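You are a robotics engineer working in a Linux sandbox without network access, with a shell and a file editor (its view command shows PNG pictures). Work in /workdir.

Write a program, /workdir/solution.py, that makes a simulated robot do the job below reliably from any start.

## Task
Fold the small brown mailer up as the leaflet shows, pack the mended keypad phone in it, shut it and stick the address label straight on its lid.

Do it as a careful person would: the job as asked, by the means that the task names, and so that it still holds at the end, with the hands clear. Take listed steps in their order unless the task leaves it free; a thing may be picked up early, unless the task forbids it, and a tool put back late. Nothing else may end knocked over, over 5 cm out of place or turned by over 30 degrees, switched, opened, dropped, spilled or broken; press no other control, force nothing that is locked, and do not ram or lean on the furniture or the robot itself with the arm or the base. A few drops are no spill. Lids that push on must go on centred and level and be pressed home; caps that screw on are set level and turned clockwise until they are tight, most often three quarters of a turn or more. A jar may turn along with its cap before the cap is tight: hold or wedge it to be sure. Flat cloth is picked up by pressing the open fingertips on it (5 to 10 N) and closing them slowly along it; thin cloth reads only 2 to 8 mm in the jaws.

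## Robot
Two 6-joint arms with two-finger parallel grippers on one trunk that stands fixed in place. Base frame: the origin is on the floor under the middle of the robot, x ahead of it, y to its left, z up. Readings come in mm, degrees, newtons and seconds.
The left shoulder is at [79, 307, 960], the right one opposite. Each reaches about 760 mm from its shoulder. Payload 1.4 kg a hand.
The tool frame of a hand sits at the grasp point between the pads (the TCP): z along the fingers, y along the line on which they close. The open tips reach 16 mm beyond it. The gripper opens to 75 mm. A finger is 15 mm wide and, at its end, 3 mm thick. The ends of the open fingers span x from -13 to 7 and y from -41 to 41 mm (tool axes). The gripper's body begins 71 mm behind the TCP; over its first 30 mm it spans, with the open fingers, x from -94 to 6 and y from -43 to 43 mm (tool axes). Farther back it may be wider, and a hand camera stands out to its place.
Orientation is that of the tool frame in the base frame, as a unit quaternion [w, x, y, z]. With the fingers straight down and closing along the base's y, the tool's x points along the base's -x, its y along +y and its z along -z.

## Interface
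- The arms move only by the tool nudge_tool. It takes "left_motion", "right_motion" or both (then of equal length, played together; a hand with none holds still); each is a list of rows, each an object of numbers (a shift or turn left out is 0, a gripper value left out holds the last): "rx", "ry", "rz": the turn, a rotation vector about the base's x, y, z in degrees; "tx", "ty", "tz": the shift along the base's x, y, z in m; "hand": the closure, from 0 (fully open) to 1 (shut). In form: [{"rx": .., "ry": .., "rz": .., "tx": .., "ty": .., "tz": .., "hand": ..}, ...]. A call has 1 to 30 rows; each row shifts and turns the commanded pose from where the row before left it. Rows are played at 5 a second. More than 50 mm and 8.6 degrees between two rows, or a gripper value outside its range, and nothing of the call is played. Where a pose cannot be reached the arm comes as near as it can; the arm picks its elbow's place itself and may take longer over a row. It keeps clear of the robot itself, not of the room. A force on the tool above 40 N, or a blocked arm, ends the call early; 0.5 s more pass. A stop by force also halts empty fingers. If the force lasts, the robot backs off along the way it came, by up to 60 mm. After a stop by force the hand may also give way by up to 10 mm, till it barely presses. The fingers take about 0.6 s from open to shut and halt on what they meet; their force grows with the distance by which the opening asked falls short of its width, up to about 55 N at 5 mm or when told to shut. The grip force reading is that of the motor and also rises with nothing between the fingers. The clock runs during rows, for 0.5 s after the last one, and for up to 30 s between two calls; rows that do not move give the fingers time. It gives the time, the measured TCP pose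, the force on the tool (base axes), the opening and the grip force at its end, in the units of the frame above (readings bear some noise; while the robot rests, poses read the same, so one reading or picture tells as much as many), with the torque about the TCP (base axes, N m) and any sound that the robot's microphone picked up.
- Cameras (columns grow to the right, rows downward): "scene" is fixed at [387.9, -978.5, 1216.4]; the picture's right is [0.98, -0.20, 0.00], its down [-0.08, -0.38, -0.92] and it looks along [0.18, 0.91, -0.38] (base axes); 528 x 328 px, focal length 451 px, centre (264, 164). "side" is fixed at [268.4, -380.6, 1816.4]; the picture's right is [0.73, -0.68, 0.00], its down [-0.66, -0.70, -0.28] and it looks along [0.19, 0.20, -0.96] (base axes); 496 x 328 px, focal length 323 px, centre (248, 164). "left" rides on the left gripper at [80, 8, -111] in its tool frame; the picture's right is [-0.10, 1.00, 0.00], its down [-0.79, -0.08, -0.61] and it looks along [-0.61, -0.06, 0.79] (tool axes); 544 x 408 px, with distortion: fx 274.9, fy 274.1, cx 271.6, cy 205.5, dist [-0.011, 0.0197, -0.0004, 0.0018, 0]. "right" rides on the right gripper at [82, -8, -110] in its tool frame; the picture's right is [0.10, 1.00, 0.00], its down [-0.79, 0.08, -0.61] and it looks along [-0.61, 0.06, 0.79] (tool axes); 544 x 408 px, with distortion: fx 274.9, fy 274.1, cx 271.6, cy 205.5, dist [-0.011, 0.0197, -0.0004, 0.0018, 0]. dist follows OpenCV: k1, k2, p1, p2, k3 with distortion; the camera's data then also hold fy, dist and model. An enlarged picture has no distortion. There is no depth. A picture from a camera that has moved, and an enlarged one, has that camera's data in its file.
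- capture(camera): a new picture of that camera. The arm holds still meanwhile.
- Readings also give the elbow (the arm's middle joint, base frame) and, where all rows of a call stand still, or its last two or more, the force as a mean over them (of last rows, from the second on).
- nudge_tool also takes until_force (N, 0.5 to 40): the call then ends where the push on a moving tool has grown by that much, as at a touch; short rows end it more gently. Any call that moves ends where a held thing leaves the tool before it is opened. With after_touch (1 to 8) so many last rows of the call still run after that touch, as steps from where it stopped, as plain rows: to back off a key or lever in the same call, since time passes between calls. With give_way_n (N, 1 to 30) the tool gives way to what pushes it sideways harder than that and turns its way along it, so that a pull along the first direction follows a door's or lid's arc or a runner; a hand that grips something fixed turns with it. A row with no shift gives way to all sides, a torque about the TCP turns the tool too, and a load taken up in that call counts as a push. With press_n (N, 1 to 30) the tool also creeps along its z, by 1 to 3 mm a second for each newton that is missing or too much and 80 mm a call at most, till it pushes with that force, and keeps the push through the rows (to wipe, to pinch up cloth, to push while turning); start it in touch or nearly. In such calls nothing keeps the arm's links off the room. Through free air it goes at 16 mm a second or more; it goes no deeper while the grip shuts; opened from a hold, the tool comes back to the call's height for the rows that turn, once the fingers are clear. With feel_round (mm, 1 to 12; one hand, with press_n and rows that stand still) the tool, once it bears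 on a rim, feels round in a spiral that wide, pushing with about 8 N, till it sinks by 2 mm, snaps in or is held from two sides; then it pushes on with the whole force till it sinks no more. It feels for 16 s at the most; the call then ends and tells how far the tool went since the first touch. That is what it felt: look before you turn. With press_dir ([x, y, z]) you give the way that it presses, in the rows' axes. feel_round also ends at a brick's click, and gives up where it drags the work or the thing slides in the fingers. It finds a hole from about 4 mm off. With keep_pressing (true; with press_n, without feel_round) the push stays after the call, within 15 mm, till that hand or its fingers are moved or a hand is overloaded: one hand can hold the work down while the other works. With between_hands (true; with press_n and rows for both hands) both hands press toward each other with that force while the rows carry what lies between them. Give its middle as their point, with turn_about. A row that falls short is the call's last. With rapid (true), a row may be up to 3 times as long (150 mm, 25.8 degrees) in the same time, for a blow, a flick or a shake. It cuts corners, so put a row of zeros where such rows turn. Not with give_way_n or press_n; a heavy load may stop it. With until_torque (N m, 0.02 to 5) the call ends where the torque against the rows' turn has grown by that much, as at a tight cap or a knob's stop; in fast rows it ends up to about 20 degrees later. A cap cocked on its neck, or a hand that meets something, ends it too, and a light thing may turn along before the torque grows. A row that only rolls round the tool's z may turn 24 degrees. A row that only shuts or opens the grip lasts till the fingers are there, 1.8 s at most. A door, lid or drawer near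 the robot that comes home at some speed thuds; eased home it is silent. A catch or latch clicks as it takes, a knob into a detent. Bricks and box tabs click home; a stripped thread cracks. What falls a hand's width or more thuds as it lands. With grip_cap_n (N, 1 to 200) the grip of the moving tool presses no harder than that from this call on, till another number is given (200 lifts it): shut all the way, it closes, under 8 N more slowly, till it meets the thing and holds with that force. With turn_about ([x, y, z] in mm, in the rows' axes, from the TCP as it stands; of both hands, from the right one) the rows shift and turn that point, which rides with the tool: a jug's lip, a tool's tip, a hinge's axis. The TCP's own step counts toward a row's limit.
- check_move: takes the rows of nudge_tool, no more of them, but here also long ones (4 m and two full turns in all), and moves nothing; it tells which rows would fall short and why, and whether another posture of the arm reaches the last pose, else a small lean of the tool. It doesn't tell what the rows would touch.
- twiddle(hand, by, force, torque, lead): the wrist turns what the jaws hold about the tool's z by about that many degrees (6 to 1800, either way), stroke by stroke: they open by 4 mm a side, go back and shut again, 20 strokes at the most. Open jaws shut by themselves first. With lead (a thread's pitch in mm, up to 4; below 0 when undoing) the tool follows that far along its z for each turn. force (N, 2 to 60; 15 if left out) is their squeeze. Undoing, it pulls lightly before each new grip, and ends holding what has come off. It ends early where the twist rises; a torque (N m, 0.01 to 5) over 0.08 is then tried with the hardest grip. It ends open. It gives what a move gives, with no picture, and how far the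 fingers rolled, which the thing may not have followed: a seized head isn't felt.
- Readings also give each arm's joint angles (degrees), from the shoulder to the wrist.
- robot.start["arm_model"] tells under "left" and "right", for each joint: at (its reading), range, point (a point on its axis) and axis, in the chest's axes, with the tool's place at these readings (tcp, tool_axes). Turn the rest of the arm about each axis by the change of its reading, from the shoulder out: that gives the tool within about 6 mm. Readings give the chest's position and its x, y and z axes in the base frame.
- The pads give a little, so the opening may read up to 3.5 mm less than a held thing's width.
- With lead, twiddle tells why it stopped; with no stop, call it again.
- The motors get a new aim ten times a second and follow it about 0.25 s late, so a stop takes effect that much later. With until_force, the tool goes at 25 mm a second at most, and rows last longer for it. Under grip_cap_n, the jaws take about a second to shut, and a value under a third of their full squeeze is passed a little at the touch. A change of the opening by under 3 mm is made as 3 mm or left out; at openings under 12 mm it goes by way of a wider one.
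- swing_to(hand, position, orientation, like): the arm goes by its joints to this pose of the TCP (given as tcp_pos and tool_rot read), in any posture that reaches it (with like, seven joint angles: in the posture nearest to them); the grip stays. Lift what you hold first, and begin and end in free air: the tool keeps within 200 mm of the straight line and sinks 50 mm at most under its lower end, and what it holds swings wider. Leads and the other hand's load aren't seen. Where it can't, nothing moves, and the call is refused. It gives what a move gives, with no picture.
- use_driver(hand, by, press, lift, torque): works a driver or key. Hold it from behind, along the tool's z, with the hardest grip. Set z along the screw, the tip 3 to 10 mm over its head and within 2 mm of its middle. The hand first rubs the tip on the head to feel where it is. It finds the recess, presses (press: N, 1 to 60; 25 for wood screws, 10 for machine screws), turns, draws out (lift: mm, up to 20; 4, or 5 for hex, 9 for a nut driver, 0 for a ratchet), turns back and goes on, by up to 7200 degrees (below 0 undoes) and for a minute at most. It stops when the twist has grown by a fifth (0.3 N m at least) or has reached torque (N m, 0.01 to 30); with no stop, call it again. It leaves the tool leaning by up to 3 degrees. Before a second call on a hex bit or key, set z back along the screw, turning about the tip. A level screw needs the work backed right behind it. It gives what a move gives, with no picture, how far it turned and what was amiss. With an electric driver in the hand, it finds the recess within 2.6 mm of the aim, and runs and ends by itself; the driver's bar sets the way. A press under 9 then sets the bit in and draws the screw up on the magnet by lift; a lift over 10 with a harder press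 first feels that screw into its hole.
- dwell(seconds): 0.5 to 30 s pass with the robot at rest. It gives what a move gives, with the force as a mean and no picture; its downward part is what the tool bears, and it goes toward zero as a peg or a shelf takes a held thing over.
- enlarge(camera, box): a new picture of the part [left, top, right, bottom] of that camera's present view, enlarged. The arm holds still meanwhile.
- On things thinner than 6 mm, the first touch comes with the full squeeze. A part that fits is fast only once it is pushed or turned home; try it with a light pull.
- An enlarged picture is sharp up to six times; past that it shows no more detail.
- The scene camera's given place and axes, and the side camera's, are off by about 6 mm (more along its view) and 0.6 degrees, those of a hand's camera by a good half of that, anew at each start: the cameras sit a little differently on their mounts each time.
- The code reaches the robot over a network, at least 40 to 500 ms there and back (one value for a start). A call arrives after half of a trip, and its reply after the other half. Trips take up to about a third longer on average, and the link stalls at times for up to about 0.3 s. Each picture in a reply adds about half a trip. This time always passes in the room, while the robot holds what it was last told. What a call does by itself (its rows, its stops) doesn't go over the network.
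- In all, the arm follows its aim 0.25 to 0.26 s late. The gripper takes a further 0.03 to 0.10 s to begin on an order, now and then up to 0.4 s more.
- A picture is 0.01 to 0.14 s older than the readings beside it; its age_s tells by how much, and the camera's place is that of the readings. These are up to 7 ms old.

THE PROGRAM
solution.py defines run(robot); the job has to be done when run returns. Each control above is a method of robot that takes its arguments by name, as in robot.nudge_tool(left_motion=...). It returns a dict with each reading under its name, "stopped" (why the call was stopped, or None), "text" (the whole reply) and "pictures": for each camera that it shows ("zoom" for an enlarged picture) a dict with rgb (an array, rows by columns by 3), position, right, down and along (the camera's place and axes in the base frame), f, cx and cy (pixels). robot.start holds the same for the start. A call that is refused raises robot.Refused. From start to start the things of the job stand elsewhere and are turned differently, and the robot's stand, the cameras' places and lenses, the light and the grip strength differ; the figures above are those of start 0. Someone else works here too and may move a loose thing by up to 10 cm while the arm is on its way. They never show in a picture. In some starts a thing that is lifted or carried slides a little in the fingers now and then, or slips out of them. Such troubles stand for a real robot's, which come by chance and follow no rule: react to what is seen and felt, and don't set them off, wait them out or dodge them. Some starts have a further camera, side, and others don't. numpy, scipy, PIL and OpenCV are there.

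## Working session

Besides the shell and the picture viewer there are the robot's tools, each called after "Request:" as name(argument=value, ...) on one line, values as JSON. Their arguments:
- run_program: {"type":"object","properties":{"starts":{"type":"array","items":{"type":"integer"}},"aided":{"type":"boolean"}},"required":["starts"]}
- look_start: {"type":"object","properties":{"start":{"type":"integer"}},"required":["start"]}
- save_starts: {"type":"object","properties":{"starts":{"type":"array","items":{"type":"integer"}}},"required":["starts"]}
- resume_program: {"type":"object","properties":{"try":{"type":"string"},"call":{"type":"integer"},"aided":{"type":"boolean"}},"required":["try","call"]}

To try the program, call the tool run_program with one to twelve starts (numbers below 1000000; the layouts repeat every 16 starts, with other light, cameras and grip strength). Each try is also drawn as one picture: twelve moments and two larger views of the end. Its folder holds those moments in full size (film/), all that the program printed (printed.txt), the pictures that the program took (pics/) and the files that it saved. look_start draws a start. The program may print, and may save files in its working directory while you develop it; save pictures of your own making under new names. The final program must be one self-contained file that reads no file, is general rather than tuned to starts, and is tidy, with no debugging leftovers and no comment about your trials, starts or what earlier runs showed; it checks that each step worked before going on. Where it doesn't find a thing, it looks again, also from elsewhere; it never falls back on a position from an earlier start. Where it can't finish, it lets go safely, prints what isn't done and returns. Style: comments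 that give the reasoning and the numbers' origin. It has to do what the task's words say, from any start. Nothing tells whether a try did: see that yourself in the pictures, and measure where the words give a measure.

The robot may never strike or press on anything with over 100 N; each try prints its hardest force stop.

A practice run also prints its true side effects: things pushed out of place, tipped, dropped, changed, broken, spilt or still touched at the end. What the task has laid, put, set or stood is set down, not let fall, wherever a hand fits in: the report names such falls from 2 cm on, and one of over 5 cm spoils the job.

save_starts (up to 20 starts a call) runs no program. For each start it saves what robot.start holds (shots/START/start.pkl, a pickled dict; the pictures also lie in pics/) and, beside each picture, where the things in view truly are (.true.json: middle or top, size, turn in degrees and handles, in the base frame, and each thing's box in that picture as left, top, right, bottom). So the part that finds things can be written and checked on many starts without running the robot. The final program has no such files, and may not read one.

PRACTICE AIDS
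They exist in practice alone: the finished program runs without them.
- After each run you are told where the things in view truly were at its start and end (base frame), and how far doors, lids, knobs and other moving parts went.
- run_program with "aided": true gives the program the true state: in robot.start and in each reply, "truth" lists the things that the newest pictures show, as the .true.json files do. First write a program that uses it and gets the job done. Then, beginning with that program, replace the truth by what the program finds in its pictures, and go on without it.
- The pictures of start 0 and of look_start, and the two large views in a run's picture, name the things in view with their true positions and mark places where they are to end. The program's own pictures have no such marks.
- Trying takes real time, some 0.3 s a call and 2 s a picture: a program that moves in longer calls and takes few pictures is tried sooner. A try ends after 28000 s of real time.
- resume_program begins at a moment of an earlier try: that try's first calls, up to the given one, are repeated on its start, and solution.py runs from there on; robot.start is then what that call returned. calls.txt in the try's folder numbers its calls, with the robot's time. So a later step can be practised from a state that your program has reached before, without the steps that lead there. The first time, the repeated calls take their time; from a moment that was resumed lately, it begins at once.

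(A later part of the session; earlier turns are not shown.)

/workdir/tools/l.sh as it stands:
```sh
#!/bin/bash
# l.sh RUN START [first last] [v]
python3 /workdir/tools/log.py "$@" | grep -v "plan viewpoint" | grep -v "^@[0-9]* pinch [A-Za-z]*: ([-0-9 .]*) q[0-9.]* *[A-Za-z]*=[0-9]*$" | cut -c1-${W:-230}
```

Request:
run_program(starts=[39,55,71,35,46,53,47,50], aided=true)

```text
start 39: the program ran to its end; ended at 1585 s after 689 calls; force stops 0; side effects: none; picture: runs/085_start39/film.png
truly, at the start (base frame, mm): small brown mailer middle [355.0, 56.0, 741.0], turned 58.0 degrees; mended keypad phone middle [546.0, 286.0, 748.0], turned -52.0 degrees; small brown mailer inside top [351.0, 58.0, 743.0], turned 58.0 degrees; address label middle [309.0, -272.0, 815.0], turned -115.0 degrees; small brown mailer left inner wall middle [263.0, -90.0, 741.0], turned to 0.0 degrees (shut 90.0, open 0.0); small brown mailer left wall top middle [277.0, -67.0, 741.0], turned to 0.0 degrees (shut 90.0, open 0.0); small brown mailer left front ear middle [359.0, -81.0, 741.0], turned to -0.0 degrees (shut 90.0, open 0.0); small brown mailer left outer wall middle [292.0, -44.0, 741.0], turned to 0.0 degrees (shut 90.0, open 0.0); label feeder middle [344.0, -288.0, 777.0], turned -115.0 degrees; small brown mailer left back ear middle [229.0, 1.0, 741.0], turned to 0.0 degrees (shut 90.0, open 0.0); small brown mailer front wall middle [420.0, 14.0, 741.0], turned to 0.0 degrees (shut 90.0, open 0.0); small brown mailer back wall middle [289.0, 97.0, 741.0], turned to -0.0 degrees (shut 90.0, open 0.0); small brown mailer left lid wing middle [170.0, 55.0, 741.0], turned to 0.0 degrees (shut 90.0, open 0.0); small brown mailer right lid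 wing middle [276.0, 223.0, 741.0], turned to 0.0 degrees (shut 90.0, open 0.0); small brown mailer lid middle [224.0, 138.0, 741.0], turned to -0.0 degrees (shut 90.0, open 0.0); small brown mailer right front ear middle [480.0, 110.0, 741.0], turned to -0.0 degrees (shut 90.0, open 0.0)
truly, at the end (base frame, mm): small brown mailer middle [306.0, 17.0, 741.0], turned -117.0 degrees; mended keypad phone middle [305.0, 15.0, 751.0], turned -119.0 degrees; small brown mailer inside top [310.0, 15.0, 743.0], turned -117.0 degrees; address label middle [299.0, 0.0, 789.0], turned -117.0 degrees; label feeder middle [344.0, -288.0, 777.0], turned -115.0 degrees; small brown mailer left wall top middle [348.0, 97.0, 790.0], turned to 78.0 degrees (shut 90.0, open 0.0); small brown mailer left front ear middle [320.0, 111.0, 765.0], turned to 89.5 degrees (shut 90.0, open 0.0); small brown mailer left outer wall middle [349.0, 100.0, 766.0], turned to 89.5 degrees (shut 90.0, open 0.0); small brown mailer right wall top middle [265.0, -64.0, 790.0], turned to 80.3 degrees (shut 90.0, open 0.0); small brown mailer left inner wall middle [346.0, 93.0, 767.0], turned to 101.0 degrees (shut 90.0, open 0.0); small brown mailer right back ear middle [292.0, -77.0, 764.0], turned to 89.5 degrees (shut 90.0, open 0.0); small brown mailer left lid wing middle [344.0, 90.0, 770.0], turned to 88.7 degrees (shut 90.0, open 0.0); small brown mailer right outer wall middle [263.0, -66.0, 766.0], turned to 89.5 degrees (shut 90.0, open 0.0); small brown mailer right inner wall middle [267.0, -60.0, 767.0], turned to 98.7 degrees (shut 90.0, open 0.0); small brown mailer right lid wing middle [268.0, -56.0, 770.0], turned to 88.7 degrees (shut 90.0, open 0.0); small brown mailer left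 back ear middle [374.0, 83.0, 764.0], turned to 89.5 degrees (shut 90.0, open 0.0)
truly, parts that move: small brown mailer left inner wall turns from 90 (shut) to 0 (open) degrees: 0 at the start, -0.1 to 129.7 on the way, 101 at the end; small brown mailer left wall top turns from 90 (shut) to 0 (open) degrees: 0 at the start, -0.1 to 79.7 on the way, 78 at the end; small brown mailer left front ear turns from 90 (shut) to 0 (open) degrees: -0 at the start, -12.5 to 152.4 on the way, 89.5 at the end; small brown mailer left outer wall turns from 90 (shut) to 0 (open) degrees: 0 at the start, -0.1 to 90.7 on the way, 89.5 at the end; small brown mailer left back ear turns from 90 (shut) to 0 (open) degrees: 0 at the start, 0 to 146 on the way, 89.5 at the end; small brown mailer front wall turns from 90 (shut) to 0 (open) degrees: 0 at the start, -0.1 to 140.5 on the way, 89.2 at the end; small brown mailer back wall turns from 90 (shut) to 0 (open) degrees: -0 at the start, -0 to 127.1 on the way, 91.3 at the end; small brown mailer left lid wing turns from 90 (shut) to 0 (open) degrees: 0 at the start, -5 to 145.1 on the way, 88.7 at the end
Done.

start 55: the program ran to its end; ended at 1539 s after 719 calls; force stops 0; side effects: none; picture: runs/085_start55/film.png
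truly, at the start (base frame, mm): small brown mailer middle [355.0, 56.0, 741.0], turned 58.0 degrees; mended keypad phone middle [546.0, 286.0, 748.0], turned -52.0 degrees; small brown mailer inside top [351.0, 58.0, 743.0], turned 58.0 degrees; address label middle [309.0, -271.0, 815.0], turned -115.0 degrees; small brown mailer left wall top middle [277.0, -67.0, 741.0], turned to 0.0 degrees (shut 90.0, open 0.0); small brown mailer left inner wall middle [263.0, -89.0, 741.0], turned to 0.0 degrees (shut 90.0, open 0.0); small brown mailer left outer wall middle [292.0, -44.0, 741.0], turned to 0.0 degrees (shut 90.0, open 0.0); small brown mailer left back ear middle [229.0, 1.0, 741.0], turned to 0.0 degrees (shut 90.0, open 0.0); small brown mailer left front ear middle [359.0, -81.0, 741.0], turned to -0.0 degrees (shut 90.0, open 0.0); small brown mailer left lid wing middle [170.0, 55.0, 741.0], turned to 0.0 degrees (shut 90.0, open 0.0); small brown mailer back wall middle [289.0, 97.0, 741.0], turned to -0.0 degrees (shut 90.0, open 0.0); small brown mailer front wall middle [420.0, 14.0, 741.0], turned to 0.0 degrees (shut 90.0, open 0.0); label feeder middle [344.0, -288.0, 777.0], turned -115.0 degrees; small brown mailer lid middle [224.0, 138.0, 741.0], turned to -0.0 degrees (shut 90.0, open 0.0); small brown mailer right lid wing middle [276.0, 223.0, 741.0], turned to 0.0 degrees (shut 90.0, open 0.0); small brown mailer tuck flap middle [163.0, 177.0, 741.0], turned to 0.0 degrees (shut 90.0, open 0.0)
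truly, at the end (base frame, mm): small brown mailer middle [368.0, 60.0, 741.0], turned -92.0 degrees; mended keypad phone middle [368.0, 58.0, 751.0], turned -92.0 degrees; small brown mailer inside top [372.0, 59.0, 743.0], turned -92.0 degrees; address label middle [366.0, 44.0, 789.0], turned -92.0 degrees; label feeder middle [344.0, -288.0, 777.0], turned -115.0 degrees; small brown mailer left wall top middle [370.0, 150.0, 790.0], turned to 77.9 degrees (shut 90.0, open 0.0); small brown mailer left front ear middle [340.0, 151.0, 764.0], turned to 89.5 degrees (shut 90.0, open 0.0); small brown mailer left outer wall middle [371.0, 153.0, 766.0], turned to 89.5 degrees (shut 90.0, open 0.0); small brown mailer left inner wall middle [370.0, 146.0, 767.0], turned to 101.0 degrees (shut 90.0, open 0.0); small brown mailer left lid wing middle [370.0, 142.0, 770.0], turned to 88.7 degrees (shut 90.0, open 0.0); small brown mailer left back ear middle [401.0, 149.0, 764.0], turned to 89.5 degrees (shut 90.0, open 0.0); small brown mailer right wall top middle [365.0, -31.0, 790.0], turned to 77.9 degrees (shut 90.0, open 0.0); small brown mailer right outer wall middle [364.0, -34.0, 766.0], turned to 89.5 degrees (shut 90.0, open 0.0); small brown mailer right front ear middle [334.0, -30.0, 764.0], turned to 89.5 degrees (shut 90.0, open 0.0); small brown mailer right inner wall middle [365.0, -27.0, 767.0], turned to 101.0 degrees (shut 90.0, open 0.0); small brown mailer right lid wing middle [365.0, -23.0, 770.0], turned to 88.7 degrees (shut 90.0, open 0.0)
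truly, parts that move: small brown mailer left wall top turns from 90 (shut) to 0 (open) degrees: 0 at the start, 0 to 80.2 on the way, 77.9 at the end; small brown mailer left inner wall turns from 90 (shut) to 0 (open) degrees: 0 at the start, 0 to 132.7 on the way, 101 at the end; small brown mailer left outer wall turns from 90 (shut) to 0 (open) degrees: 0 at the start, -0.1 to 90.6 on the way, 89.5 at the end; small brown mailer left back ear turns from 90 (shut) to 0 (open) degrees: 0 at the start, 0 to 142.9 on the way, 89.5 at the end; small brown mailer left front ear turns from 90 (shut) to 0 (open) degrees: -0 at the start, -14.6 to 150.8 on the way, 89.5 at the end; small brown mailer left lid wing turns from 90 (shut) to 0 (open) degrees: 0 at the start, -5.1 to 145.3 on the way, 88.7 at the end; small brown mailer back wall turns from 90 (shut) to 0 (open) degrees: -0 at the start, -0 to 129.7 on the way, 91.2 at the end; small brown mailer front wall turns from 90 (shut) to 0 (open) degrees: 0 at the start, -0.1 to 141.5 on the way, 89.3 at the end
Looking again: the phone is not in the hand
Done.

start 71: the program ran to its end; ended at 1764 s after 702 calls; force stops 0; side effects: none; picture: runs/085_start71/film.png
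truly, at the start (base frame, mm): small brown mailer middle [355.0, 56.0, 741.0], turned 58.0 degrees; mended keypad phone middle [546.0, 286.0, 748.0], turned -52.0 degrees; small brown mailer inside top [351.0, 58.0, 743.0], turned 58.0 degrees; address label middle [309.0, -271.0, 815.0], turned -115.0 degrees; small brown mailer left wall top middle [277.0, -67.0, 741.0], turned to 0.0 degrees (shut 90.0, open 0.0); small brown mailer left inner wall middle [263.0, -89.0, 741.0], turned to 0.0 degrees (shut 90.0, open 0.0); small brown mailer left outer wall middle [292.0, -44.0, 741.0], turned to 0.0 degrees (shut 90.0, open 0.0); small brown mailer left back ear middle [229.0, 1.0, 741.0], turned to 0.0 degrees (shut 90.0, open 0.0); small brown mailer left front ear middle [359.0, -81.0, 741.0], turned to -0.0 degrees (shut 90.0, open 0.0); small brown mailer left lid wing middle [170.0, 55.0, 741.0], turned to 0.0 degrees (shut 90.0, open 0.0); small brown mailer back wall middle [289.0, 97.0, 741.0], turned to -0.0 degrees (shut 90.0, open 0.0); small brown mailer front wall middle [420.0, 14.0, 741.0], turned to 0.0 degrees (shut 90.0, open 0.0); small brown mailer lid middle [224.0, 138.0, 741.0], turned to -0.0 degrees (shut 90.0, open 0.0); label feeder middle [344.0, -288.0, 777.0], turned -115.0 degrees; small brown mailer tuck flap middle [163.0, 177.0, 741.0], turned to 0.0 degrees (shut 90.0, open 0.0); small brown mailer right outer wall middle [417.0, 155.0, 741.0], turned to -0.0 degrees (shut 90.0, open 0.0)
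truly, at the end (base frame, mm): small brown mailer middle [405.0, 71.0, 741.0], turned -80.0 degrees; mended keypad phone middle [405.0, 71.0, 751.0], turned -80.0 degrees; small brown mailer inside top [409.0, 72.0, 743.0], turned -80.0 degrees; address label middle [408.0, 55.0, 789.0], turned -81.0 degrees; label feeder middle [344.0, -288.0, 777.0], turned -115.0 degrees; small brown mailer left wall top middle [389.0, 160.0, 790.0], turned to 77.1 degrees (shut 90.0, open 0.0); small brown mailer left front ear middle [359.0, 155.0, 765.0], turned to 89.5 degrees (shut 90.0, open 0.0); small brown mailer left outer wall middle [389.0, 163.0, 766.0], turned to 89.6 degrees (shut 90.0, open 0.0); small brown mailer left inner wall middle [390.0, 157.0, 767.0], turned to 101.9 degrees (shut 90.0, open 0.0); small brown mailer left lid wing middle [390.0, 152.0, 770.0], turned to 88.7 degrees (shut 90.0, open 0.0); small brown mailer left back ear middle [419.0, 165.0, 764.0], turned to 89.5 degrees (shut 90.0, open 0.0); small brown mailer right wall top middle [420.0, -18.0, 790.0], turned to 81.6 degrees (shut 90.0, open 0.0); small brown mailer right front ear middle [390.0, -23.0, 765.0], turned to 89.5 degrees (shut 90.0, open 0.0); small brown mailer right outer wall middle [421.0, -21.0, 766.0], turned to 89.5 degrees (shut 90.0, open 0.0); small brown mailer lid middle [405.0, 71.0, 787.0], turned to 91.2 degrees (shut 90.0, open 0.0); small brown mailer right inner wall middle [420.0, -14.0, 767.0], turned to 97.4 degrees (shut 90.0, open 0.0)
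truly, parts that move: small brown mailer left wall top turns from 90 (shut) to 0 (open) degrees: 0 at the start, -0.1 to 79.8 on the way, 77.1 at the end; small brown mailer left inner wall turns from 90 (shut) to 0 (open) degrees: 0 at the start, 0 to 131.1 on the way, 101.9 at the end; small brown mailer left outer wall turns from 90 (shut) to 0 (open) degrees: 0 at the start, -0.1 to 90.6 on the way, 89.6 at the end; small brown mailer left back ear turns from 90 (shut) to 0 (open) degrees: 0 at the start, 0 to 146.2 on the way, 89.5 at the end; small brown mailer left front ear turns from 90 (shut) to 0 (open) degrees: -0 at the start, -19 to 150.2 on the way, 89.5 at the end; small brown mailer left lid wing turns from 90 (shut) to 0 (open) degrees: 0 at the start, -5.3 to 145.8 on the way, 88.7 at the end; small brown mailer back wall turns from 90 (shut) to 0 (open) degrees: -0 at the start, -0 to 126.2 on the way, 91.3 at the end; small brown mailer front wall turns from 90 (shut) to 0 (open) degrees: 0 at the start, -0.1 to 142.9 on the way, 89.2 at the end
Done.

start 35: the program ran to its end; ended at 1674 s after 793 calls; force stops 1, the hardest at 40 N; side effects: none; picture: runs/085_start35/film.png
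truly, at the start (base frame, mm): small brown mailer middle [346.0, -104.0, 741.0], turned 108.0 degrees; mended keypad phone middle [341.0, 186.0, 748.0], turned 172.0 degrees; small brown mailer inside top [343.0, -105.0, 743.0], turned 108.0 degrees; address label middle [389.0, -367.0, 815.0], turned -98.0 degrees; small brown mailer right inner wall middle [294.0, 60.0, 741.0], turned to 0.0 degrees (shut 90.0, open 0.0); small brown mailer right wall top middle [302.0, 34.0, 741.0], turned to 0.0 degrees (shut 90.0, open 0.0); small brown mailer right outer wall middle [310.0, 8.0, 741.0], turned to -0.0 degrees (shut 90.0, open 0.0); small brown mailer right back ear middle [239.0, -20.0, 741.0], turned to 0.0 degrees (shut 90.0, open 0.0); small brown mailer right front ear middle [385.0, 27.0, 741.0], turned to -0.0 degrees (shut 90.0, open 0.0); small brown mailer right lid wing middle [168.0, -57.0, 741.0], turned to 0.0 degrees (shut 90.0, open 0.0); label feeder middle [427.0, -372.0, 777.0], turned -98.0 degrees; small brown mailer left back ear middle [308.0, -235.0, 741.0], turned to 0.0 degrees (shut 90.0, open 0.0); small brown mailer left wall top middle [391.0, -242.0, 741.0], turned to 0.0 degrees (shut 90.0, open 0.0); small brown mailer left inner wall middle [399.0, -267.0, 741.0], turned to 0.0 degrees (shut 90.0, open 0.0); small brown mailer back wall middle [272.0, -128.0, 741.0], turned to -0.0 degrees (shut 90.0, open 0.0); small brown mailer left outer wall middle [383.0, -216.0, 741.0], turned to -0.0 degrees (shut 90.0, open 0.0)
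truly, at the end (base frame, mm): small brown mailer middle [407.0, 9.0, 741.0], turned -91.0 degrees; mended keypad phone middle [403.0, 7.0, 751.0], turned 90.0 degrees; address label middle [410.0, -12.0, 789.0], turned -90.0 degrees; label feeder middle [427.0, -372.0, 777.0], turned -98.0 degrees; small brown mailer left wall top middle [408.0, 99.0, 790.0], turned to 77.7 degrees (shut 90.0, open 0.0); small brown mailer right wall top middle [407.0, -82.0, 790.0], turned to 80.6 degrees (shut 90.0, open 0.0); small brown mailer left front ear middle [377.0, 99.0, 764.0], turned to 89.5 degrees (shut 90.0, open 0.0); small brown mailer left outer wall middle [408.0, 102.0, 766.0], turned to 89.6 degrees (shut 90.0, open 0.0); small brown mailer left inner wall middle [408.0, 95.0, 767.0], turned to 101.3 degrees (shut 90.0, open 0.0); small brown mailer left lid wing middle [408.0, 91.0, 770.0], turned to 88.7 degrees (shut 90.0, open 0.0); small brown mailer right outer wall middle [406.0, -85.0, 766.0], turned to 89.5 degrees (shut 90.0, open 0.0); small brown mailer right inner wall middle [407.0, -78.0, 767.0], turned to 98.4 degrees (shut 90.0, open 0.0); small brown mailer right lid wing middle [406.0, -74.0, 770.0], turned to 88.7 degrees (shut 90.0, open 0.0); small brown mailer left back ear middle [438.0, 98.0, 764.0], turned to 89.5 degrees (shut 90.0, open 0.0); small brown mailer right back ear middle [437.0, -82.0, 764.0], turned to 89.5 degrees (shut 90.0, open 0.0); small brown mailer lid middle [408.0, 9.0, 787.0], turned to 91.3 degrees (shut 90.0, open 0.0)
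truly, parts that move: small brown mailer right inner wall turns from 90 (shut) to 0 (open) degrees: 0 at the start, 0 to 122.6 on the way, 98.4 at the end; small brown mailer right wall top turns from 90 (shut) to 0 (open) degrees: 0 at the start, -0.7 to 82.4 on the way, 80.6 at the end; small brown mailer right outer wall turns from 90 (shut) to 0 (open) degrees: -0 at the start, -0.1 to 90.6 on the way, 89.5 at the end; small brown mailer right back ear turns from 90 (shut) to 0 (open) degrees: 0 at the start, 0 to 141 on the way, 89.5 at the end; small brown mailer right front ear turns from 90 (shut) to 0 (open) degrees: -0 at the start, -11.6 to 142.4 on the way, 89.5 at the end; small brown mailer right lid wing turns from 90 (shut) to 0 (open) degrees: 0 at the start, -4 to 145 on the way, 88.7 at the end; small brown mailer left back ear turns from 90 (shut) to 0 (open) degrees: 0 at the start, 0 to 142.9 on the way, 89.5 at the end; small brown mailer left wall top turns from 90 (shut) to 0 (open) degrees: 0 at the start, -0.1 to 79.8 on the way, 77.7 at the end
Looking again: the phone is not where it was
Looking again: the phone is not in the hand
Looking again: stopped in row 8 (right hand): the force on the tool passed its limit at 40 N
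Done.

start 46: the program ran to its end; ended at 1542 s after 842 calls; force stops 1, the hardest at 40 N; side effects: post label is still touched; picture: runs/085_start46/film.png
truly, at the start (base frame, mm): small brown mailer middle [373.0, -74.0, 741.0], turned -81.0 degrees; mended keypad phone middle [382.0, 185.0, 748.0], turned -24.0 degrees; small brown mailer inside top [377.0, -73.0, 743.0], turned -81.0 degrees; address label middle [375.0, -426.0, 815.0], turned -77.0 degrees; small brown mailer right front ear middle [316.0, -198.0, 741.0], turned to -0.0 degrees (shut 90.0, open 0.0); small brown mailer right wall top middle [397.0, -217.0, 741.0], turned to 0.0 degrees (shut 90.0, open 0.0); small brown mailer right outer wall middle [393.0, -190.0, 741.0], turned to -0.0 degrees (shut 90.0, open 0.0); small brown mailer right inner wall middle [402.0, -243.0, 741.0], turned to 0.0 degrees (shut 90.0, open 0.0); small brown mailer left front ear middle [279.0, 25.0, 741.0], turned to -0.0 degrees (shut 90.0, open 0.0); small brown mailer front wall middle [297.0, -87.0, 741.0], turned to 0.0 degrees (shut 90.0, open 0.0); small brown mailer right back ear middle [468.0, -173.0, 741.0], turned to 0.0 degrees (shut 90.0, open 0.0); small brown mailer left outer wall middle [354.0, 42.0, 741.0], turned to -0.0 degrees (shut 90.0, open 0.0); small brown mailer left wall top middle [350.0, 69.0, 741.0], turned to 0.0 degrees (shut 90.0, open 0.0); small brown mailer left inner wall middle [345.0, 95.0, 741.0], turned to 0.0 degrees (shut 90.0, open 0.0); label feeder middle [412.0, -417.0, 777.0], turned -77.0 degrees; small brown mailer back wall middle [451.0, -61.0, 741.0], turned to -0.0 degrees (shut 90.0, open 0.0)
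truly, at the end (base frame, mm): small brown mailer middle [341.0, -16.0, 741.0], turned -101.0 degrees; small brown mailer inside top [344.0, -17.0, 743.0], turned -101.0 degrees; address label middle [321.0, -328.0, 899.0], turned 16.0 degrees; label feeder middle [412.0, -417.0, 777.0], turned -77.0 degrees; small brown mailer right wall top middle [324.0, -105.0, 790.0], turned to 81.8 degrees (shut 90.0, open 0.0); small brown mailer left wall top middle [357.0, 72.0, 790.0], turned to 77.5 degrees (shut 90.0, open 0.0); small brown mailer right outer wall middle [323.0, -108.0, 766.0], turned to 89.5 degrees (shut 90.0, open 0.0); small brown mailer right inner wall middle [324.0, -101.0, 767.0], turned to 97.3 degrees (shut 90.0, open 0.0); small brown mailer left front ear middle [327.0, 78.0, 765.0], turned to 89.5 degrees (shut 90.0, open 0.0); small brown mailer right lid wing middle [325.0, -97.0, 770.0], turned to 88.7 degrees (shut 90.0, open 0.0); small brown mailer right front ear middle [293.0, -99.0, 765.0], turned to 89.5 degrees (shut 90.0, open 0.0); small brown mailer left outer wall middle [358.0, 76.0, 766.0], turned to 89.6 degrees (shut 90.0, open 0.0); small brown mailer left inner wall middle [357.0, 69.0, 767.0], turned to 101.5 degrees (shut 90.0, open 0.0); small brown mailer left lid wing middle [356.0, 65.0, 770.0], turned to 88.7 degrees (shut 90.0, open 0.0); small brown mailer left back ear middle [387.0, 67.0, 764.0], turned to 89.5 degrees (shut 90.0, open 0.0); small brown mailer lid middle [341.0, -16.0, 787.0], turned to 91.0 degrees (shut 90.0, open 0.0)
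truly, parts that move: small brown mailer right front ear turns from 90 (shut) to 0 (open) degrees: -0 at the start, -13.3 to 144.7 on the way, 89.5 at the end; small brown mailer right wall top turns from 90 (shut) to 0 (open) degrees: 0 at the start, -1 to 99.2 on the way, 81.8 at the end; small brown mailer right outer wall turns from 90 (shut) to 0 (open) degrees: -0 at the start, -0.1 to 90.8 on the way, 89.5 at the end; small brown mailer right inner wall turns from 90 (shut) to 0 (open) degrees: 0 at the start, 0 to 111.1 on the way, 97.3 at the end; small brown mailer left front ear turns from 90 (shut) to 0 (open) degrees: -0 at the start, -13.3 to 150.4 on the way, 89.5 at the end; small brown mailer front wall turns from 90 (shut) to 0 (open) degrees: 0 at the start, 0 to 140.9 on the way, 89.1 at the end; small brown mailer right back ear turns from 90 (shut) to 0 (open) degrees: 0 at the start, -0.1 to 146.1 on the way, 89.5 at the end; small brown mailer left outer wall turns from 90 (shut) to 0 (open) degrees: -0 at the start, -0.1 to 91 on the way, 89.6 at the end
Looking again: the phone is not where it was
Looking again: stopped in row 3 (right hand): the force on the tool passed its limit at 40 N
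Looking again: no room for the right hand (reach)
Looking again: no room for the right hand (reach)
Looking again: no room for the right hand (reach)
Not done: the label is not on the lid

start 53: the program ran to its end; ended at 1991 s after 820 calls; force stops 0; side effects: post label is still touched; picture: runs/085_start53/film.png
truly, at the start (base frame, mm): small brown mailer middle [496.0, -34.0, 741.0], turned -54.0 degrees; mended keypad phone middle [360.0, 221.0, 748.0], turned 146.0 degrees; small brown mailer inside top [500.0, -32.0, 743.0], turned -54.0 degrees; address label middle [480.0, -381.0, 815.0], turned -72.0 degrees; small brown mailer left front ear middle [368.0, 12.0, 741.0], turned to -0.0 degrees (shut 90.0, open 0.0); small brown mailer left inner wall middle [395.0, 104.0, 741.0], turned to 0.0 degrees (shut 90.0, open 0.0); small brown mailer left wall top middle [411.0, 83.0, 741.0], turned to 0.0 degrees (shut 90.0, open 0.0); small brown mailer left outer wall middle [427.0, 61.0, 741.0], turned to 0.0 degrees (shut 90.0, open 0.0); small brown mailer front wall middle [434.0, -80.0, 741.0], turned to 0.0 degrees (shut 90.0, open 0.0); small brown mailer left back ear middle [491.0, 103.0, 741.0], turned to 0.0 degrees (shut 90.0, open 0.0); small brown mailer right front ear middle [501.0, -171.0, 741.0], turned to -0.0 degrees (shut 90.0, open 0.0); small brown mailer back wall middle [559.0, 12.0, 741.0], turned to -0.0 degrees (shut 90.0, open 0.0); small brown mailer right outer wall middle [566.0, -129.0, 741.0], turned to 0.0 degrees (shut 90.0, open 0.0); small brown mailer left lid wing middle [564.0, 138.0, 741.0], turned to 0.0 degrees (shut 90.0, open 0.0); label feeder middle [516.0, -370.0, 777.0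], turned -72.0 degrees; small brown mailer right wall top middle [582.0, -151.0, 741.0], turned to 0.0 degrees (shut 90.0, open 0.0)
truly, at the end (base frame, mm): small brown mailer middle [319.0, 13.0, 741.0], turned -112.0 degrees; mended keypad phone middle [322.0, 11.0, 751.0], turned 69.0 degrees; small brown mailer inside top [323.0, 12.0, 743.0], turned -112.0 degrees; address label middle [297.0, -315.0, 895.0], turned -158.0 degrees; label feeder middle [516.0, -370.0, 777.0], turned -72.0 degrees; small brown mailer left wall top middle [353.0, 97.0, 790.0], turned to 79.1 degrees (shut 90.0, open 0.0); small brown mailer left front ear middle [324.0, 109.0, 765.0], turned to 89.5 degrees (shut 90.0, open 0.0); small brown mailer left outer wall middle [354.0, 100.0, 766.0], turned to 89.5 degrees (shut 90.0, open 0.0); small brown mailer right wall top middle [285.0, -70.0, 790.0], turned to 82.8 degrees (shut 90.0, open 0.0); small brown mailer left inner wall middle [351.0, 94.0, 767.0], turned to 99.9 degrees (shut 90.0, open 0.0); small brown mailer left lid wing middle [349.0, 90.0, 771.0], turned to 88.6 degrees (shut 90.0, open 0.0); small brown mailer right back ear middle [313.0, -81.0, 764.0], turned to 89.5 degrees (shut 90.0, open 0.0); small brown mailer right outer wall middle [284.0, -73.0, 766.0], turned to 89.4 degrees (shut 90.0, open 0.0); small brown mailer left back ear middle [381.0, 86.0, 764.0], turned to 89.5 degrees (shut 90.0, open 0.0); small brown mailer right inner wall middle [287.0, -67.0, 767.0], turned to 96.2 degrees (shut 90.0, open 0.0); small brown mailer right lid wing middle [288.0, -63.0, 771.0], turned to 88.6 degrees (shut 90.0, open 0.0)
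truly, parts that move: small brown mailer left front ear turns from 90 (shut) to 0 (open) degrees: -0 at the start, -9 to 153.3 on the way, 89.5 at the end; small brown mailer left inner wall turns from 90 (shut) to 0 (open) degrees: 0 at the start, 0 to 128.9 on the way, 99.9 at the end; small brown mailer left wall top turns from 90 (shut) to 0 (open) degrees: 0 at the start, -0.1 to 81 on the way, 79.1 at the end; small brown mailer left outer wall turns from 90 (shut) to 0 (open) degrees: 0 at the start, -0.1 to 90.6 on the way, 89.5 at the end; small brown mailer front wall turns from 90 (shut) to 0 (open) degrees: 0 at the start, -0.1 to 138.8 on the way, 89.1 at the end; small brown mailer left back ear turns from 90 (shut) to 0 (open) degrees: 0 at the start, 0 to 146.8 on the way, 89.5 at the end; small brown mailer right front ear turns from 90 (shut) to 0 (open) degrees: -0 at the start, -9 to 144.4 on the way, 89.5 at the end; small brown mailer back wall turns from 90 (shut) to 0 (open) degrees: -0 at the start, -0.1 to 128.9 on the way, 91.4 at the end
Looking again: no room for the right hand (trunk)
Looking again: no room for the right hand (trunk)
Looking again: no room for the right hand (trunk)
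Not done: the label is not on the lid

start 47: the program ran to its end; ended at 561 s after 286 calls; force stops 0; side effects: none; picture: runs/085_start47/film.png
truly, at the start (base frame, mm): small brown mailer middle [423.0, 124.0, 741.0], turned -49.0 degrees; mended keypad phone middle [396.0, 320.0, 748.0], turned 30.0 degrees; small brown mailer inside top [426.0, 127.0, 743.0], turned -49.0 degrees; address label middle [458.0, -235.0, 815.0], turned -91.0 degrees; small brown mailer left inner wall middle [309.0, 253.0, 741.0], turned to 0.0 degrees (shut 90.0, open 0.0); small brown mailer left wall top middle [327.0, 233.0, 741.0], turned to 0.0 degrees (shut 90.0, open 0.0); small brown mailer left outer wall middle [345.0, 213.0, 741.0], turned to -0.0 degrees (shut 90.0, open 0.0); small brown mailer left front ear middle [290.0, 159.0, 741.0], turned to -0.0 degrees (shut 90.0, open 0.0); small brown mailer left back ear middle [405.0, 260.0, 741.0], turned to 0.0 degrees (shut 90.0, open 0.0); label feeder middle [496.0, -236.0, 777.0], turned -91.0 degrees; small brown mailer left lid wing middle [474.0, 302.0, 741.0], turned to 0.0 degrees (shut 90.0, open 0.0); small brown mailer front wall middle [364.0, 73.0, 741.0], turned to 0.0 degrees (shut 90.0, open 0.0); small brown mailer back wall middle [481.0, 176.0, 741.0], turned to -0.0 degrees (shut 90.0, open 0.0); small brown mailer lid middle [538.0, 227.0, 741.0], turned to -0.0 degrees (shut 90.0, open 0.0); small brown mailer right outer wall middle [500.0, 36.0, 741.0], turned to -0.0 degrees (shut 90.0, open 0.0); small brown mailer tuck flap middle [593.0, 275.0, 741.0], turned to 0.0 degrees (shut 90.0, open 0.0)
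truly, at the end (base frame, mm): small brown mailer middle [378.0, 37.0, 742.0], turned -94.0 degrees; mended keypad phone middle [362.0, 355.0, 748.0], turned 0.0 degrees; small brown mailer inside top [382.0, 37.0, 743.0], turned -94.0 degrees; address label middle [458.0, -235.0, 815.0], turned -91.0 degrees; small brown mailer left inner wall middle [388.0, 207.0, 751.0], turned to 23.3 degrees (shut 90.0, open 0.0); label feeder middle [496.0, -236.0, 777.0], turned -91.0 degrees; small brown mailer right inner wall middle [367.0, -133.0, 749.0], turned to 18.7 degrees (shut 90.0, open 0.0); small brown mailer left front ear middle [313.0, 155.0, 755.0], turned to 0.1 degrees (shut 90.0, open 0.0); small brown mailer left wall top middle [387.0, 182.0, 742.0], turned to 0.6 degrees (shut 90.0, open 0.0); small brown mailer left outer wall middle [385.0, 155.0, 742.0], turned to 0.0 degrees (shut 90.0, open 0.0); small brown mailer right wall top middle [368.0, -107.0, 742.0], turned to 0.0 degrees (shut 90.0, open 0.0); small brown mailer right front ear middle [299.0, -71.0, 755.0], turned to 0.0 degrees (shut 90.0, open 0.0); small brown mailer right outer wall middle [370.0, -80.0, 742.0], turned to 0.0 degrees (shut 90.0, open 0.0); small brown mailer left back ear middle [461.0, 145.0, 744.0], turned to 1.2 degrees (shut 90.0, open 0.0); small brown mailer right back ear middle [447.0, -81.0, 744.0], turned to 0.1 degrees (shut 90.0, open 0.0); small brown mailer front wall middle [305.0, 42.0, 756.0], turned to 37.2 degrees (shut 90.0, open 0.0)
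truly, parts that move: small brown mailer left inner wall turns from 90 (shut) to 0 (open) degrees: 0 at the start, 0 to 49 on the way, 23.3 at the end; small brown mailer left wall top turns from 90 (shut) to 0 (open) degrees: 0 at the start, 0 to 9.2 on the way, 0.6 at the end; small brown mailer left outer wall turns from 90 (shut) to 0 (open) degrees: -0 at the start, -0.1 to 0.4 on the way, 0 at the end; small brown mailer left front ear turns from 90 (shut) to 0 (open) degrees: -0 at the start, -0 to 0.1 on the way, 0.1 at the end; small brown mailer left back ear turns from 90 (shut) to 0 (open) degrees: 0 at the start, 0 to 1.5 on the way, 1.2 at the end; small brown mailer left lid wing turns from 90 (shut) to 0 (open) degrees: 0 at the start, -0.7 to 13.4 on the way, -0.5 at the end; small brown mailer front wall turns from 90 (shut) to 0 (open) degrees: 0 at the start, 0 to 84.6 on the way, 37.2 at the end; small brown mailer back wall turns from 90 (shut) to 0 (open) degrees: -0 at the start, -0 to 24.4 on the way, 5.7 at the end
Not done: the mailer is not folded up, the phone is not packed, the lid is not shut, the label is not on the lid

start 50: the program ran to its end; ended at 1600 s after 760 calls; force stops 0; side effects: none; picture: runs/085_start50/film.png
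truly, at the start (base frame, mm): small brown mailer middle [384.0, 17.0, 741.0], turned 117.0 degrees; mended keypad phone middle [402.0, 242.0, 748.0], turned -157.0 degrees; small brown mailer inside top [380.0, 15.0, 743.0], turned 117.0 degrees; address label middle [354.0, -321.0, 815.0], turned -101.0 degrees; small brown mailer right wall top middle [319.0, 146.0, 741.0], turned to 0.0 degrees (shut 90.0, open 0.0); small brown mailer right front ear middle [402.0, 153.0, 741.0], turned to -0.0 degrees (shut 90.0, open 0.0); small brown mailer right outer wall middle [331.0, 122.0, 741.0], turned to 0.0 degrees (shut 90.0, open 0.0); small brown mailer right inner wall middle [307.0, 170.0, 741.0], turned to 0.0 degrees (shut 90.0, open 0.0); small brown mailer right back ear middle [264.0, 84.0, 741.0], turned to 0.0 degrees (shut 90.0, open 0.0); small brown mailer front wall middle [453.0, 52.0, 741.0], turned to 0.0 degrees (shut 90.0, open 0.0); small brown mailer left lid wing middle [289.0, -142.0, 741.0], turned to 0.0 degrees (shut 90.0, open 0.0); small brown mailer left back ear middle [366.0, -119.0, 741.0], turned to 0.0 degrees (shut 90.0, open 0.0); small brown mailer lid middle [246.0, -52.0, 741.0], turned to -0.0 degrees (shut 90.0, open 0.0); small brown mailer back wall middle [314.0, -18.0, 741.0], turned to -0.0 degrees (shut 90.0, open 0.0); small brown mailer left outer wall middle [436.0, -88.0, 741.0], turned to -0.0 degrees (shut 90.0, open 0.0); small brown mailer tuck flap middle [181.0, -85.0, 741.0], turned to -0.0 degrees (shut 90.0, open 0.0)
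truly, at the end (base frame, mm): small brown mailer middle [316.0, 13.0, 741.0], turned -113.0 degrees; mended keypad phone middle [320.0, 13.0, 751.0], turned -114.0 degrees; small brown mailer inside top [320.0, 11.0, 743.0], turned -113.0 degrees; address label middle [312.0, -5.0, 790.0], turned -113.0 degrees; label feeder middle [391.0, -328.0, 777.0], turned -101.0 degrees; small brown mailer left wall top middle [351.0, 96.0, 790.0], turned to 77.9 degrees (shut 90.0, open 0.0); small brown mailer left front ear middle [323.0, 108.0, 765.0], turned to 89.5 degrees (shut 90.0, open 0.0); small brown mailer right wall top middle [280.0, -70.0, 790.0], turned to 81.2 degrees (shut 90.0, open 0.0); small brown mailer left outer wall middle [353.0, 99.0, 766.0], turned to 89.5 degrees (shut 90.0, open 0.0); small brown mailer right back ear middle [308.0, -82.0, 764.0], turned to 89.5 degrees (shut 90.0, open 0.0); small brown mailer left inner wall middle [350.0, 92.0, 767.0], turned to 101.1 degrees (shut 90.0, open 0.0); small brown mailer left lid wing middle [348.0, 89.0, 771.0], turned to 88.6 degrees (shut 90.0, open 0.0); small brown mailer right outer wall middle [279.0, -73.0, 766.0], turned to 89.5 degrees (shut 90.0, open 0.0); small brown mailer right inner wall middle [282.0, -66.0, 767.0], turned to 97.8 degrees (shut 90.0, open 0.0); small brown mailer right lid wing middle [283.0, -62.0, 771.0], turned to 88.6 degrees (shut 90.0, open 0.0); small brown mailer left back ear middle [379.0, 84.0, 764.0], turned to 89.5 degrees (shut 90.0, open 0.0)
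truly, parts that move: small brown mailer right wall top turns from 90 (shut) to 0 (open) degrees: 0 at the start, -0.1 to 82.5 on the way, 81.2 at the end; small brown mailer right front ear turns from 90 (shut) to 0 (open) degrees: -0 at the start, -12.5 to 150.4 on the way, 89.5 at the end; small brown mailer right outer wall turns from 90 (shut) to 0 (open) degrees: 0 at the start, -0.1 to 90.6 on the way, 89.5 at the end; small brown mailer right inner wall turns from 90 (shut) to 0 (open) degrees: 0 at the start, -0.1 to 107.6 on the way, 97.8 at the end; small brown mailer right back ear turns from 90 (shut) to 0 (open) degrees: 0 at the start, 0 to 144.4 on the way, 89.5 at the end; small brown mailer front wall turns from 90 (shut) to 0 (open) degrees: 0 at the start, 0 to 140.5 on the way, 89.2 at the end; small brown mailer left lid wing turns from 90 (shut) to 0 (open) degrees: 0 at the start, -12.1 to 146 on the way, 88.6 at the end; small brown mailer left back ear turns from 90 (shut) to 0 (open) degrees: 0 at the start, 0 to 144.9 on the way, 89.5 at the end
Looking again: the phone is not where it was
Looking again: the phone is not where it was put
Done.
```

```bash
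cd /workdir; for s in 39 55 71 35 46 53 47 50; do echo "== $s $(grep -h '  mode' runs/085_start$s/log.txt)"; done; for s in 46 53; do echo "=== $s"; awk '/>> stick_label/{f=1} f' runs/085_start$s/log.txt | grep -v "plan \|^\[" | cut -c1-190 | head -26; done
```

```text
== 39   mode spoil
== 55   mode spoil
== 71   mode none
== 35   mode none
== 46   mode spoil
== 53   mode spoil
== 47   mode none
== 50   mode spoil
=== 46
>> stick_label @708
  close-up [-2.9 -0.3  1.2  0.   0.   0.5]
   ~ gripped #715 [420.  -3. -84.] label {'centre': [377.0, -425.0, 823.0], 'yaw': -75.0, 'tilt': 6} True 0.3
   ~ peeled #717 [420.  -3. -84.] label {'centre': [376.0, -421.0, 895.0], 'yaw': -73.0, 'tilt': 37} True 0.3
  in hand [ 1.8  2.6  4.2 -0.8  1.8  1.5] 0.83
   ~ looked at #721 [420.  -3. -84.] label {'centre': [432.0, -16.0, 854.0], 'yaw': -83.0, 'tilt': 36} True 0.3
   ~ over #725 [420.  -3. -84.] label {'centre': [431.0, -17.0, 821.0], 'yaw': -83.0, 'tilt': 36} True 0.3
   ~ laid #727 [423.  -1. -85.] label {'centre': [429.0, -21.0, 796.0], 'yaw': -85.0, 'tilt': 3} True 0.3
   ~ let go #733 [395. -14. -90.] label {'centre': [398.0, -35.0, 794.0], 'yaw': -90.0, 'tilt': 5} True 14.4
   ~ dabbed #743 [ 341.  -16. -101.] label {'centre': [320.0, -319.0, 903.0], 'yaw': 18.0, 'tilt': 83} True 0.0
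  on lid [ 0.2 -3.   4.1  0.5] 0.1
>> stick_label @771
  FAILED no room for the right hand (reach)
  on lid [233.   58.1 -13.7 -33.1] 0.24
>> stick_label @796
  FAILED no room for the right hand (reach)
  on lid [ 5.5 31.6 19.6 21.7] 0.16
>> stick_label @819
  FAILED no room for the right hand (reach)
  on lid [  36.5   46.7 -144.2   13.5] 0.17
END #842 t1542 wall1634 cpu184
=== 53
>> stick_label @688
  close-up [-2.6 -0.1  1.1  0.   0.   0.5]
   ~ gripped #694 [396.   2. -92.] label {'centre': [489.0, -384.0, 824.0], 'yaw': -79.0, 'tilt': 1} True 0.3
   ~ peeled #696 [396.   2. -92.] label {'centre': [484.0, -388.0, 885.0], 'yaw': -80.0, 'tilt': 43} True 0.3
  in hand [11.6  2.7  0.  -0.1  0.3 -7.7] 0.89
   ~ looked at #700 [396.   2. -92.] label {'centre': [409.0, -24.0, 845.0], 'yaw': -96.0, 'tilt': 43} True 0.0
   ~ over #703 [396.   2. -92.] label {'centre': [410.0, -13.0, 826.0], 'yaw': -91.0, 'tilt': 42} True 0.0
   ~ laid #705 [395.   2. -91.] label {'centre': [398.0, -14.0, 797.0], 'yaw': -92.0, 'tilt': 3} True 0.0
   ~ let go #711 [366.   0. -98.] label {'centre': [365.0, -16.0, 793.0], 'yaw': -99.0, 'tilt': 5} True 14.0
   ~ dabbed #721 [ 319.    9. -111.] label {'centre': [299.0, -322.0, 900.0], 'yaw': -158.0, 'tilt': 97} True 0.0
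  on lid [ 6.7 29.1 16.5  0.1] 0.1
>> stick_label @749
  FAILED no room for the right hand (trunk)
  on lid [-10.    2.3   0.2 -21.5] 0.16
>> stick_label @772
  FAILED no room for the right hand (trunk)
  on lid [  8.7   2.2   1.7 -19.1] 0.26
>> stick_label @797
  FAILED no room for the right hand (trunk)
  on lid [ 10.7   2.1   1.7 -18. ] 0.3
END #820 t1991 wall1945 cpu207
```

```bash
cd /workdir; W=260 tools/l.sh 085 47 | cut -c1-330; W=260 tools/l.sh 085 53 | grep -A3 "draw" | cut -c1-300
```

```text
 blank [(([417., 130., -52]), 0.76), (([465., 223., -180]), 0.57)]; blank [(([426., 131., -48]), 0.85), (([516., 157., 76]), 0.64)]; bench 278.0 396.0 [738.3 -52.5 -100 ] phone [397.8 319 29.7] label [456.8 -239.6 -91.3]; (422 123 -49.)  mode none;
@49 pinch Lin: station [422.4 123.2 -48.8] 25.0 -> (0.0, ([410, 40, -85])) 1; move phone [373 355 0]; phone lies [-9.8 -0.7 -0.5]; (421 122 -48.) 
@65 pinch Lin: station [421.3 121.7 -48.4] 22.0 -> (0.0, ([410, 40, -85])) 1; way 26; (420 50 -81.) 
@80 pinch Lin: (421 49 -81.) Lin=11
@93 pinch Lin: (421 47 -81.) Lin=22
@106 pinch Rin: (418 49 -82.) Rin=10
@119 pinch Rin: (419 59 -82.) Rin=20
@132 pinch front: (417 59 -82.) front=15
@145 pinch front: (418 58 -82.) front=25
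@158 lift_front: (420 58 -81.) front=39
@176 prop_back: (413 33 -85.) front=28 lid=5 <back=0(5!)>
@194 lift_front: (413 34 -85.) front=45 <back=0(5!)>
@217 prop_back: (380 30 -91.) Lwing=-4 Rfear=47 Rtop=76 front=35 <Rfear=47(0!)> <Rtop=76(0!)> <back=-1(5!)>
@235 prop_back: (346 28 -97.) Rfear=0 Rtop=0 <back=-2(6!)>
@253 prop_back: station [346.1 27.6 -96.6] 17.0 -> (0.0, ([410, 40, -85])) 1; way 22; (410 38 -87.) Lout=-4 Rout=-4 <back=-2(6!)>
@268 prop_back: (380 35 -94.) Lwing=-8 Rout=10 Rtop=75 <Rout=10(0!)> <Rtop=75(0!)> <back=-2(6!)> END #286 t560 wall472 cpu75;
@351 draw_phone: no place for the phone 0 0; drawn [-45.3 -21.1 0 ] [286.1 241.8 28.8]; (410 9 -91.) 
@368 fold_ear 1 back: (411 9 -91.) Rbear=82 back=67
@386 fold_ear 1 front: (407 9 -91.) Rfear=85 front=78 <MERR [ 0. -4. -0.]>
@403 fold_ear -1 back: (409 9 -91.) Lbear=86
```

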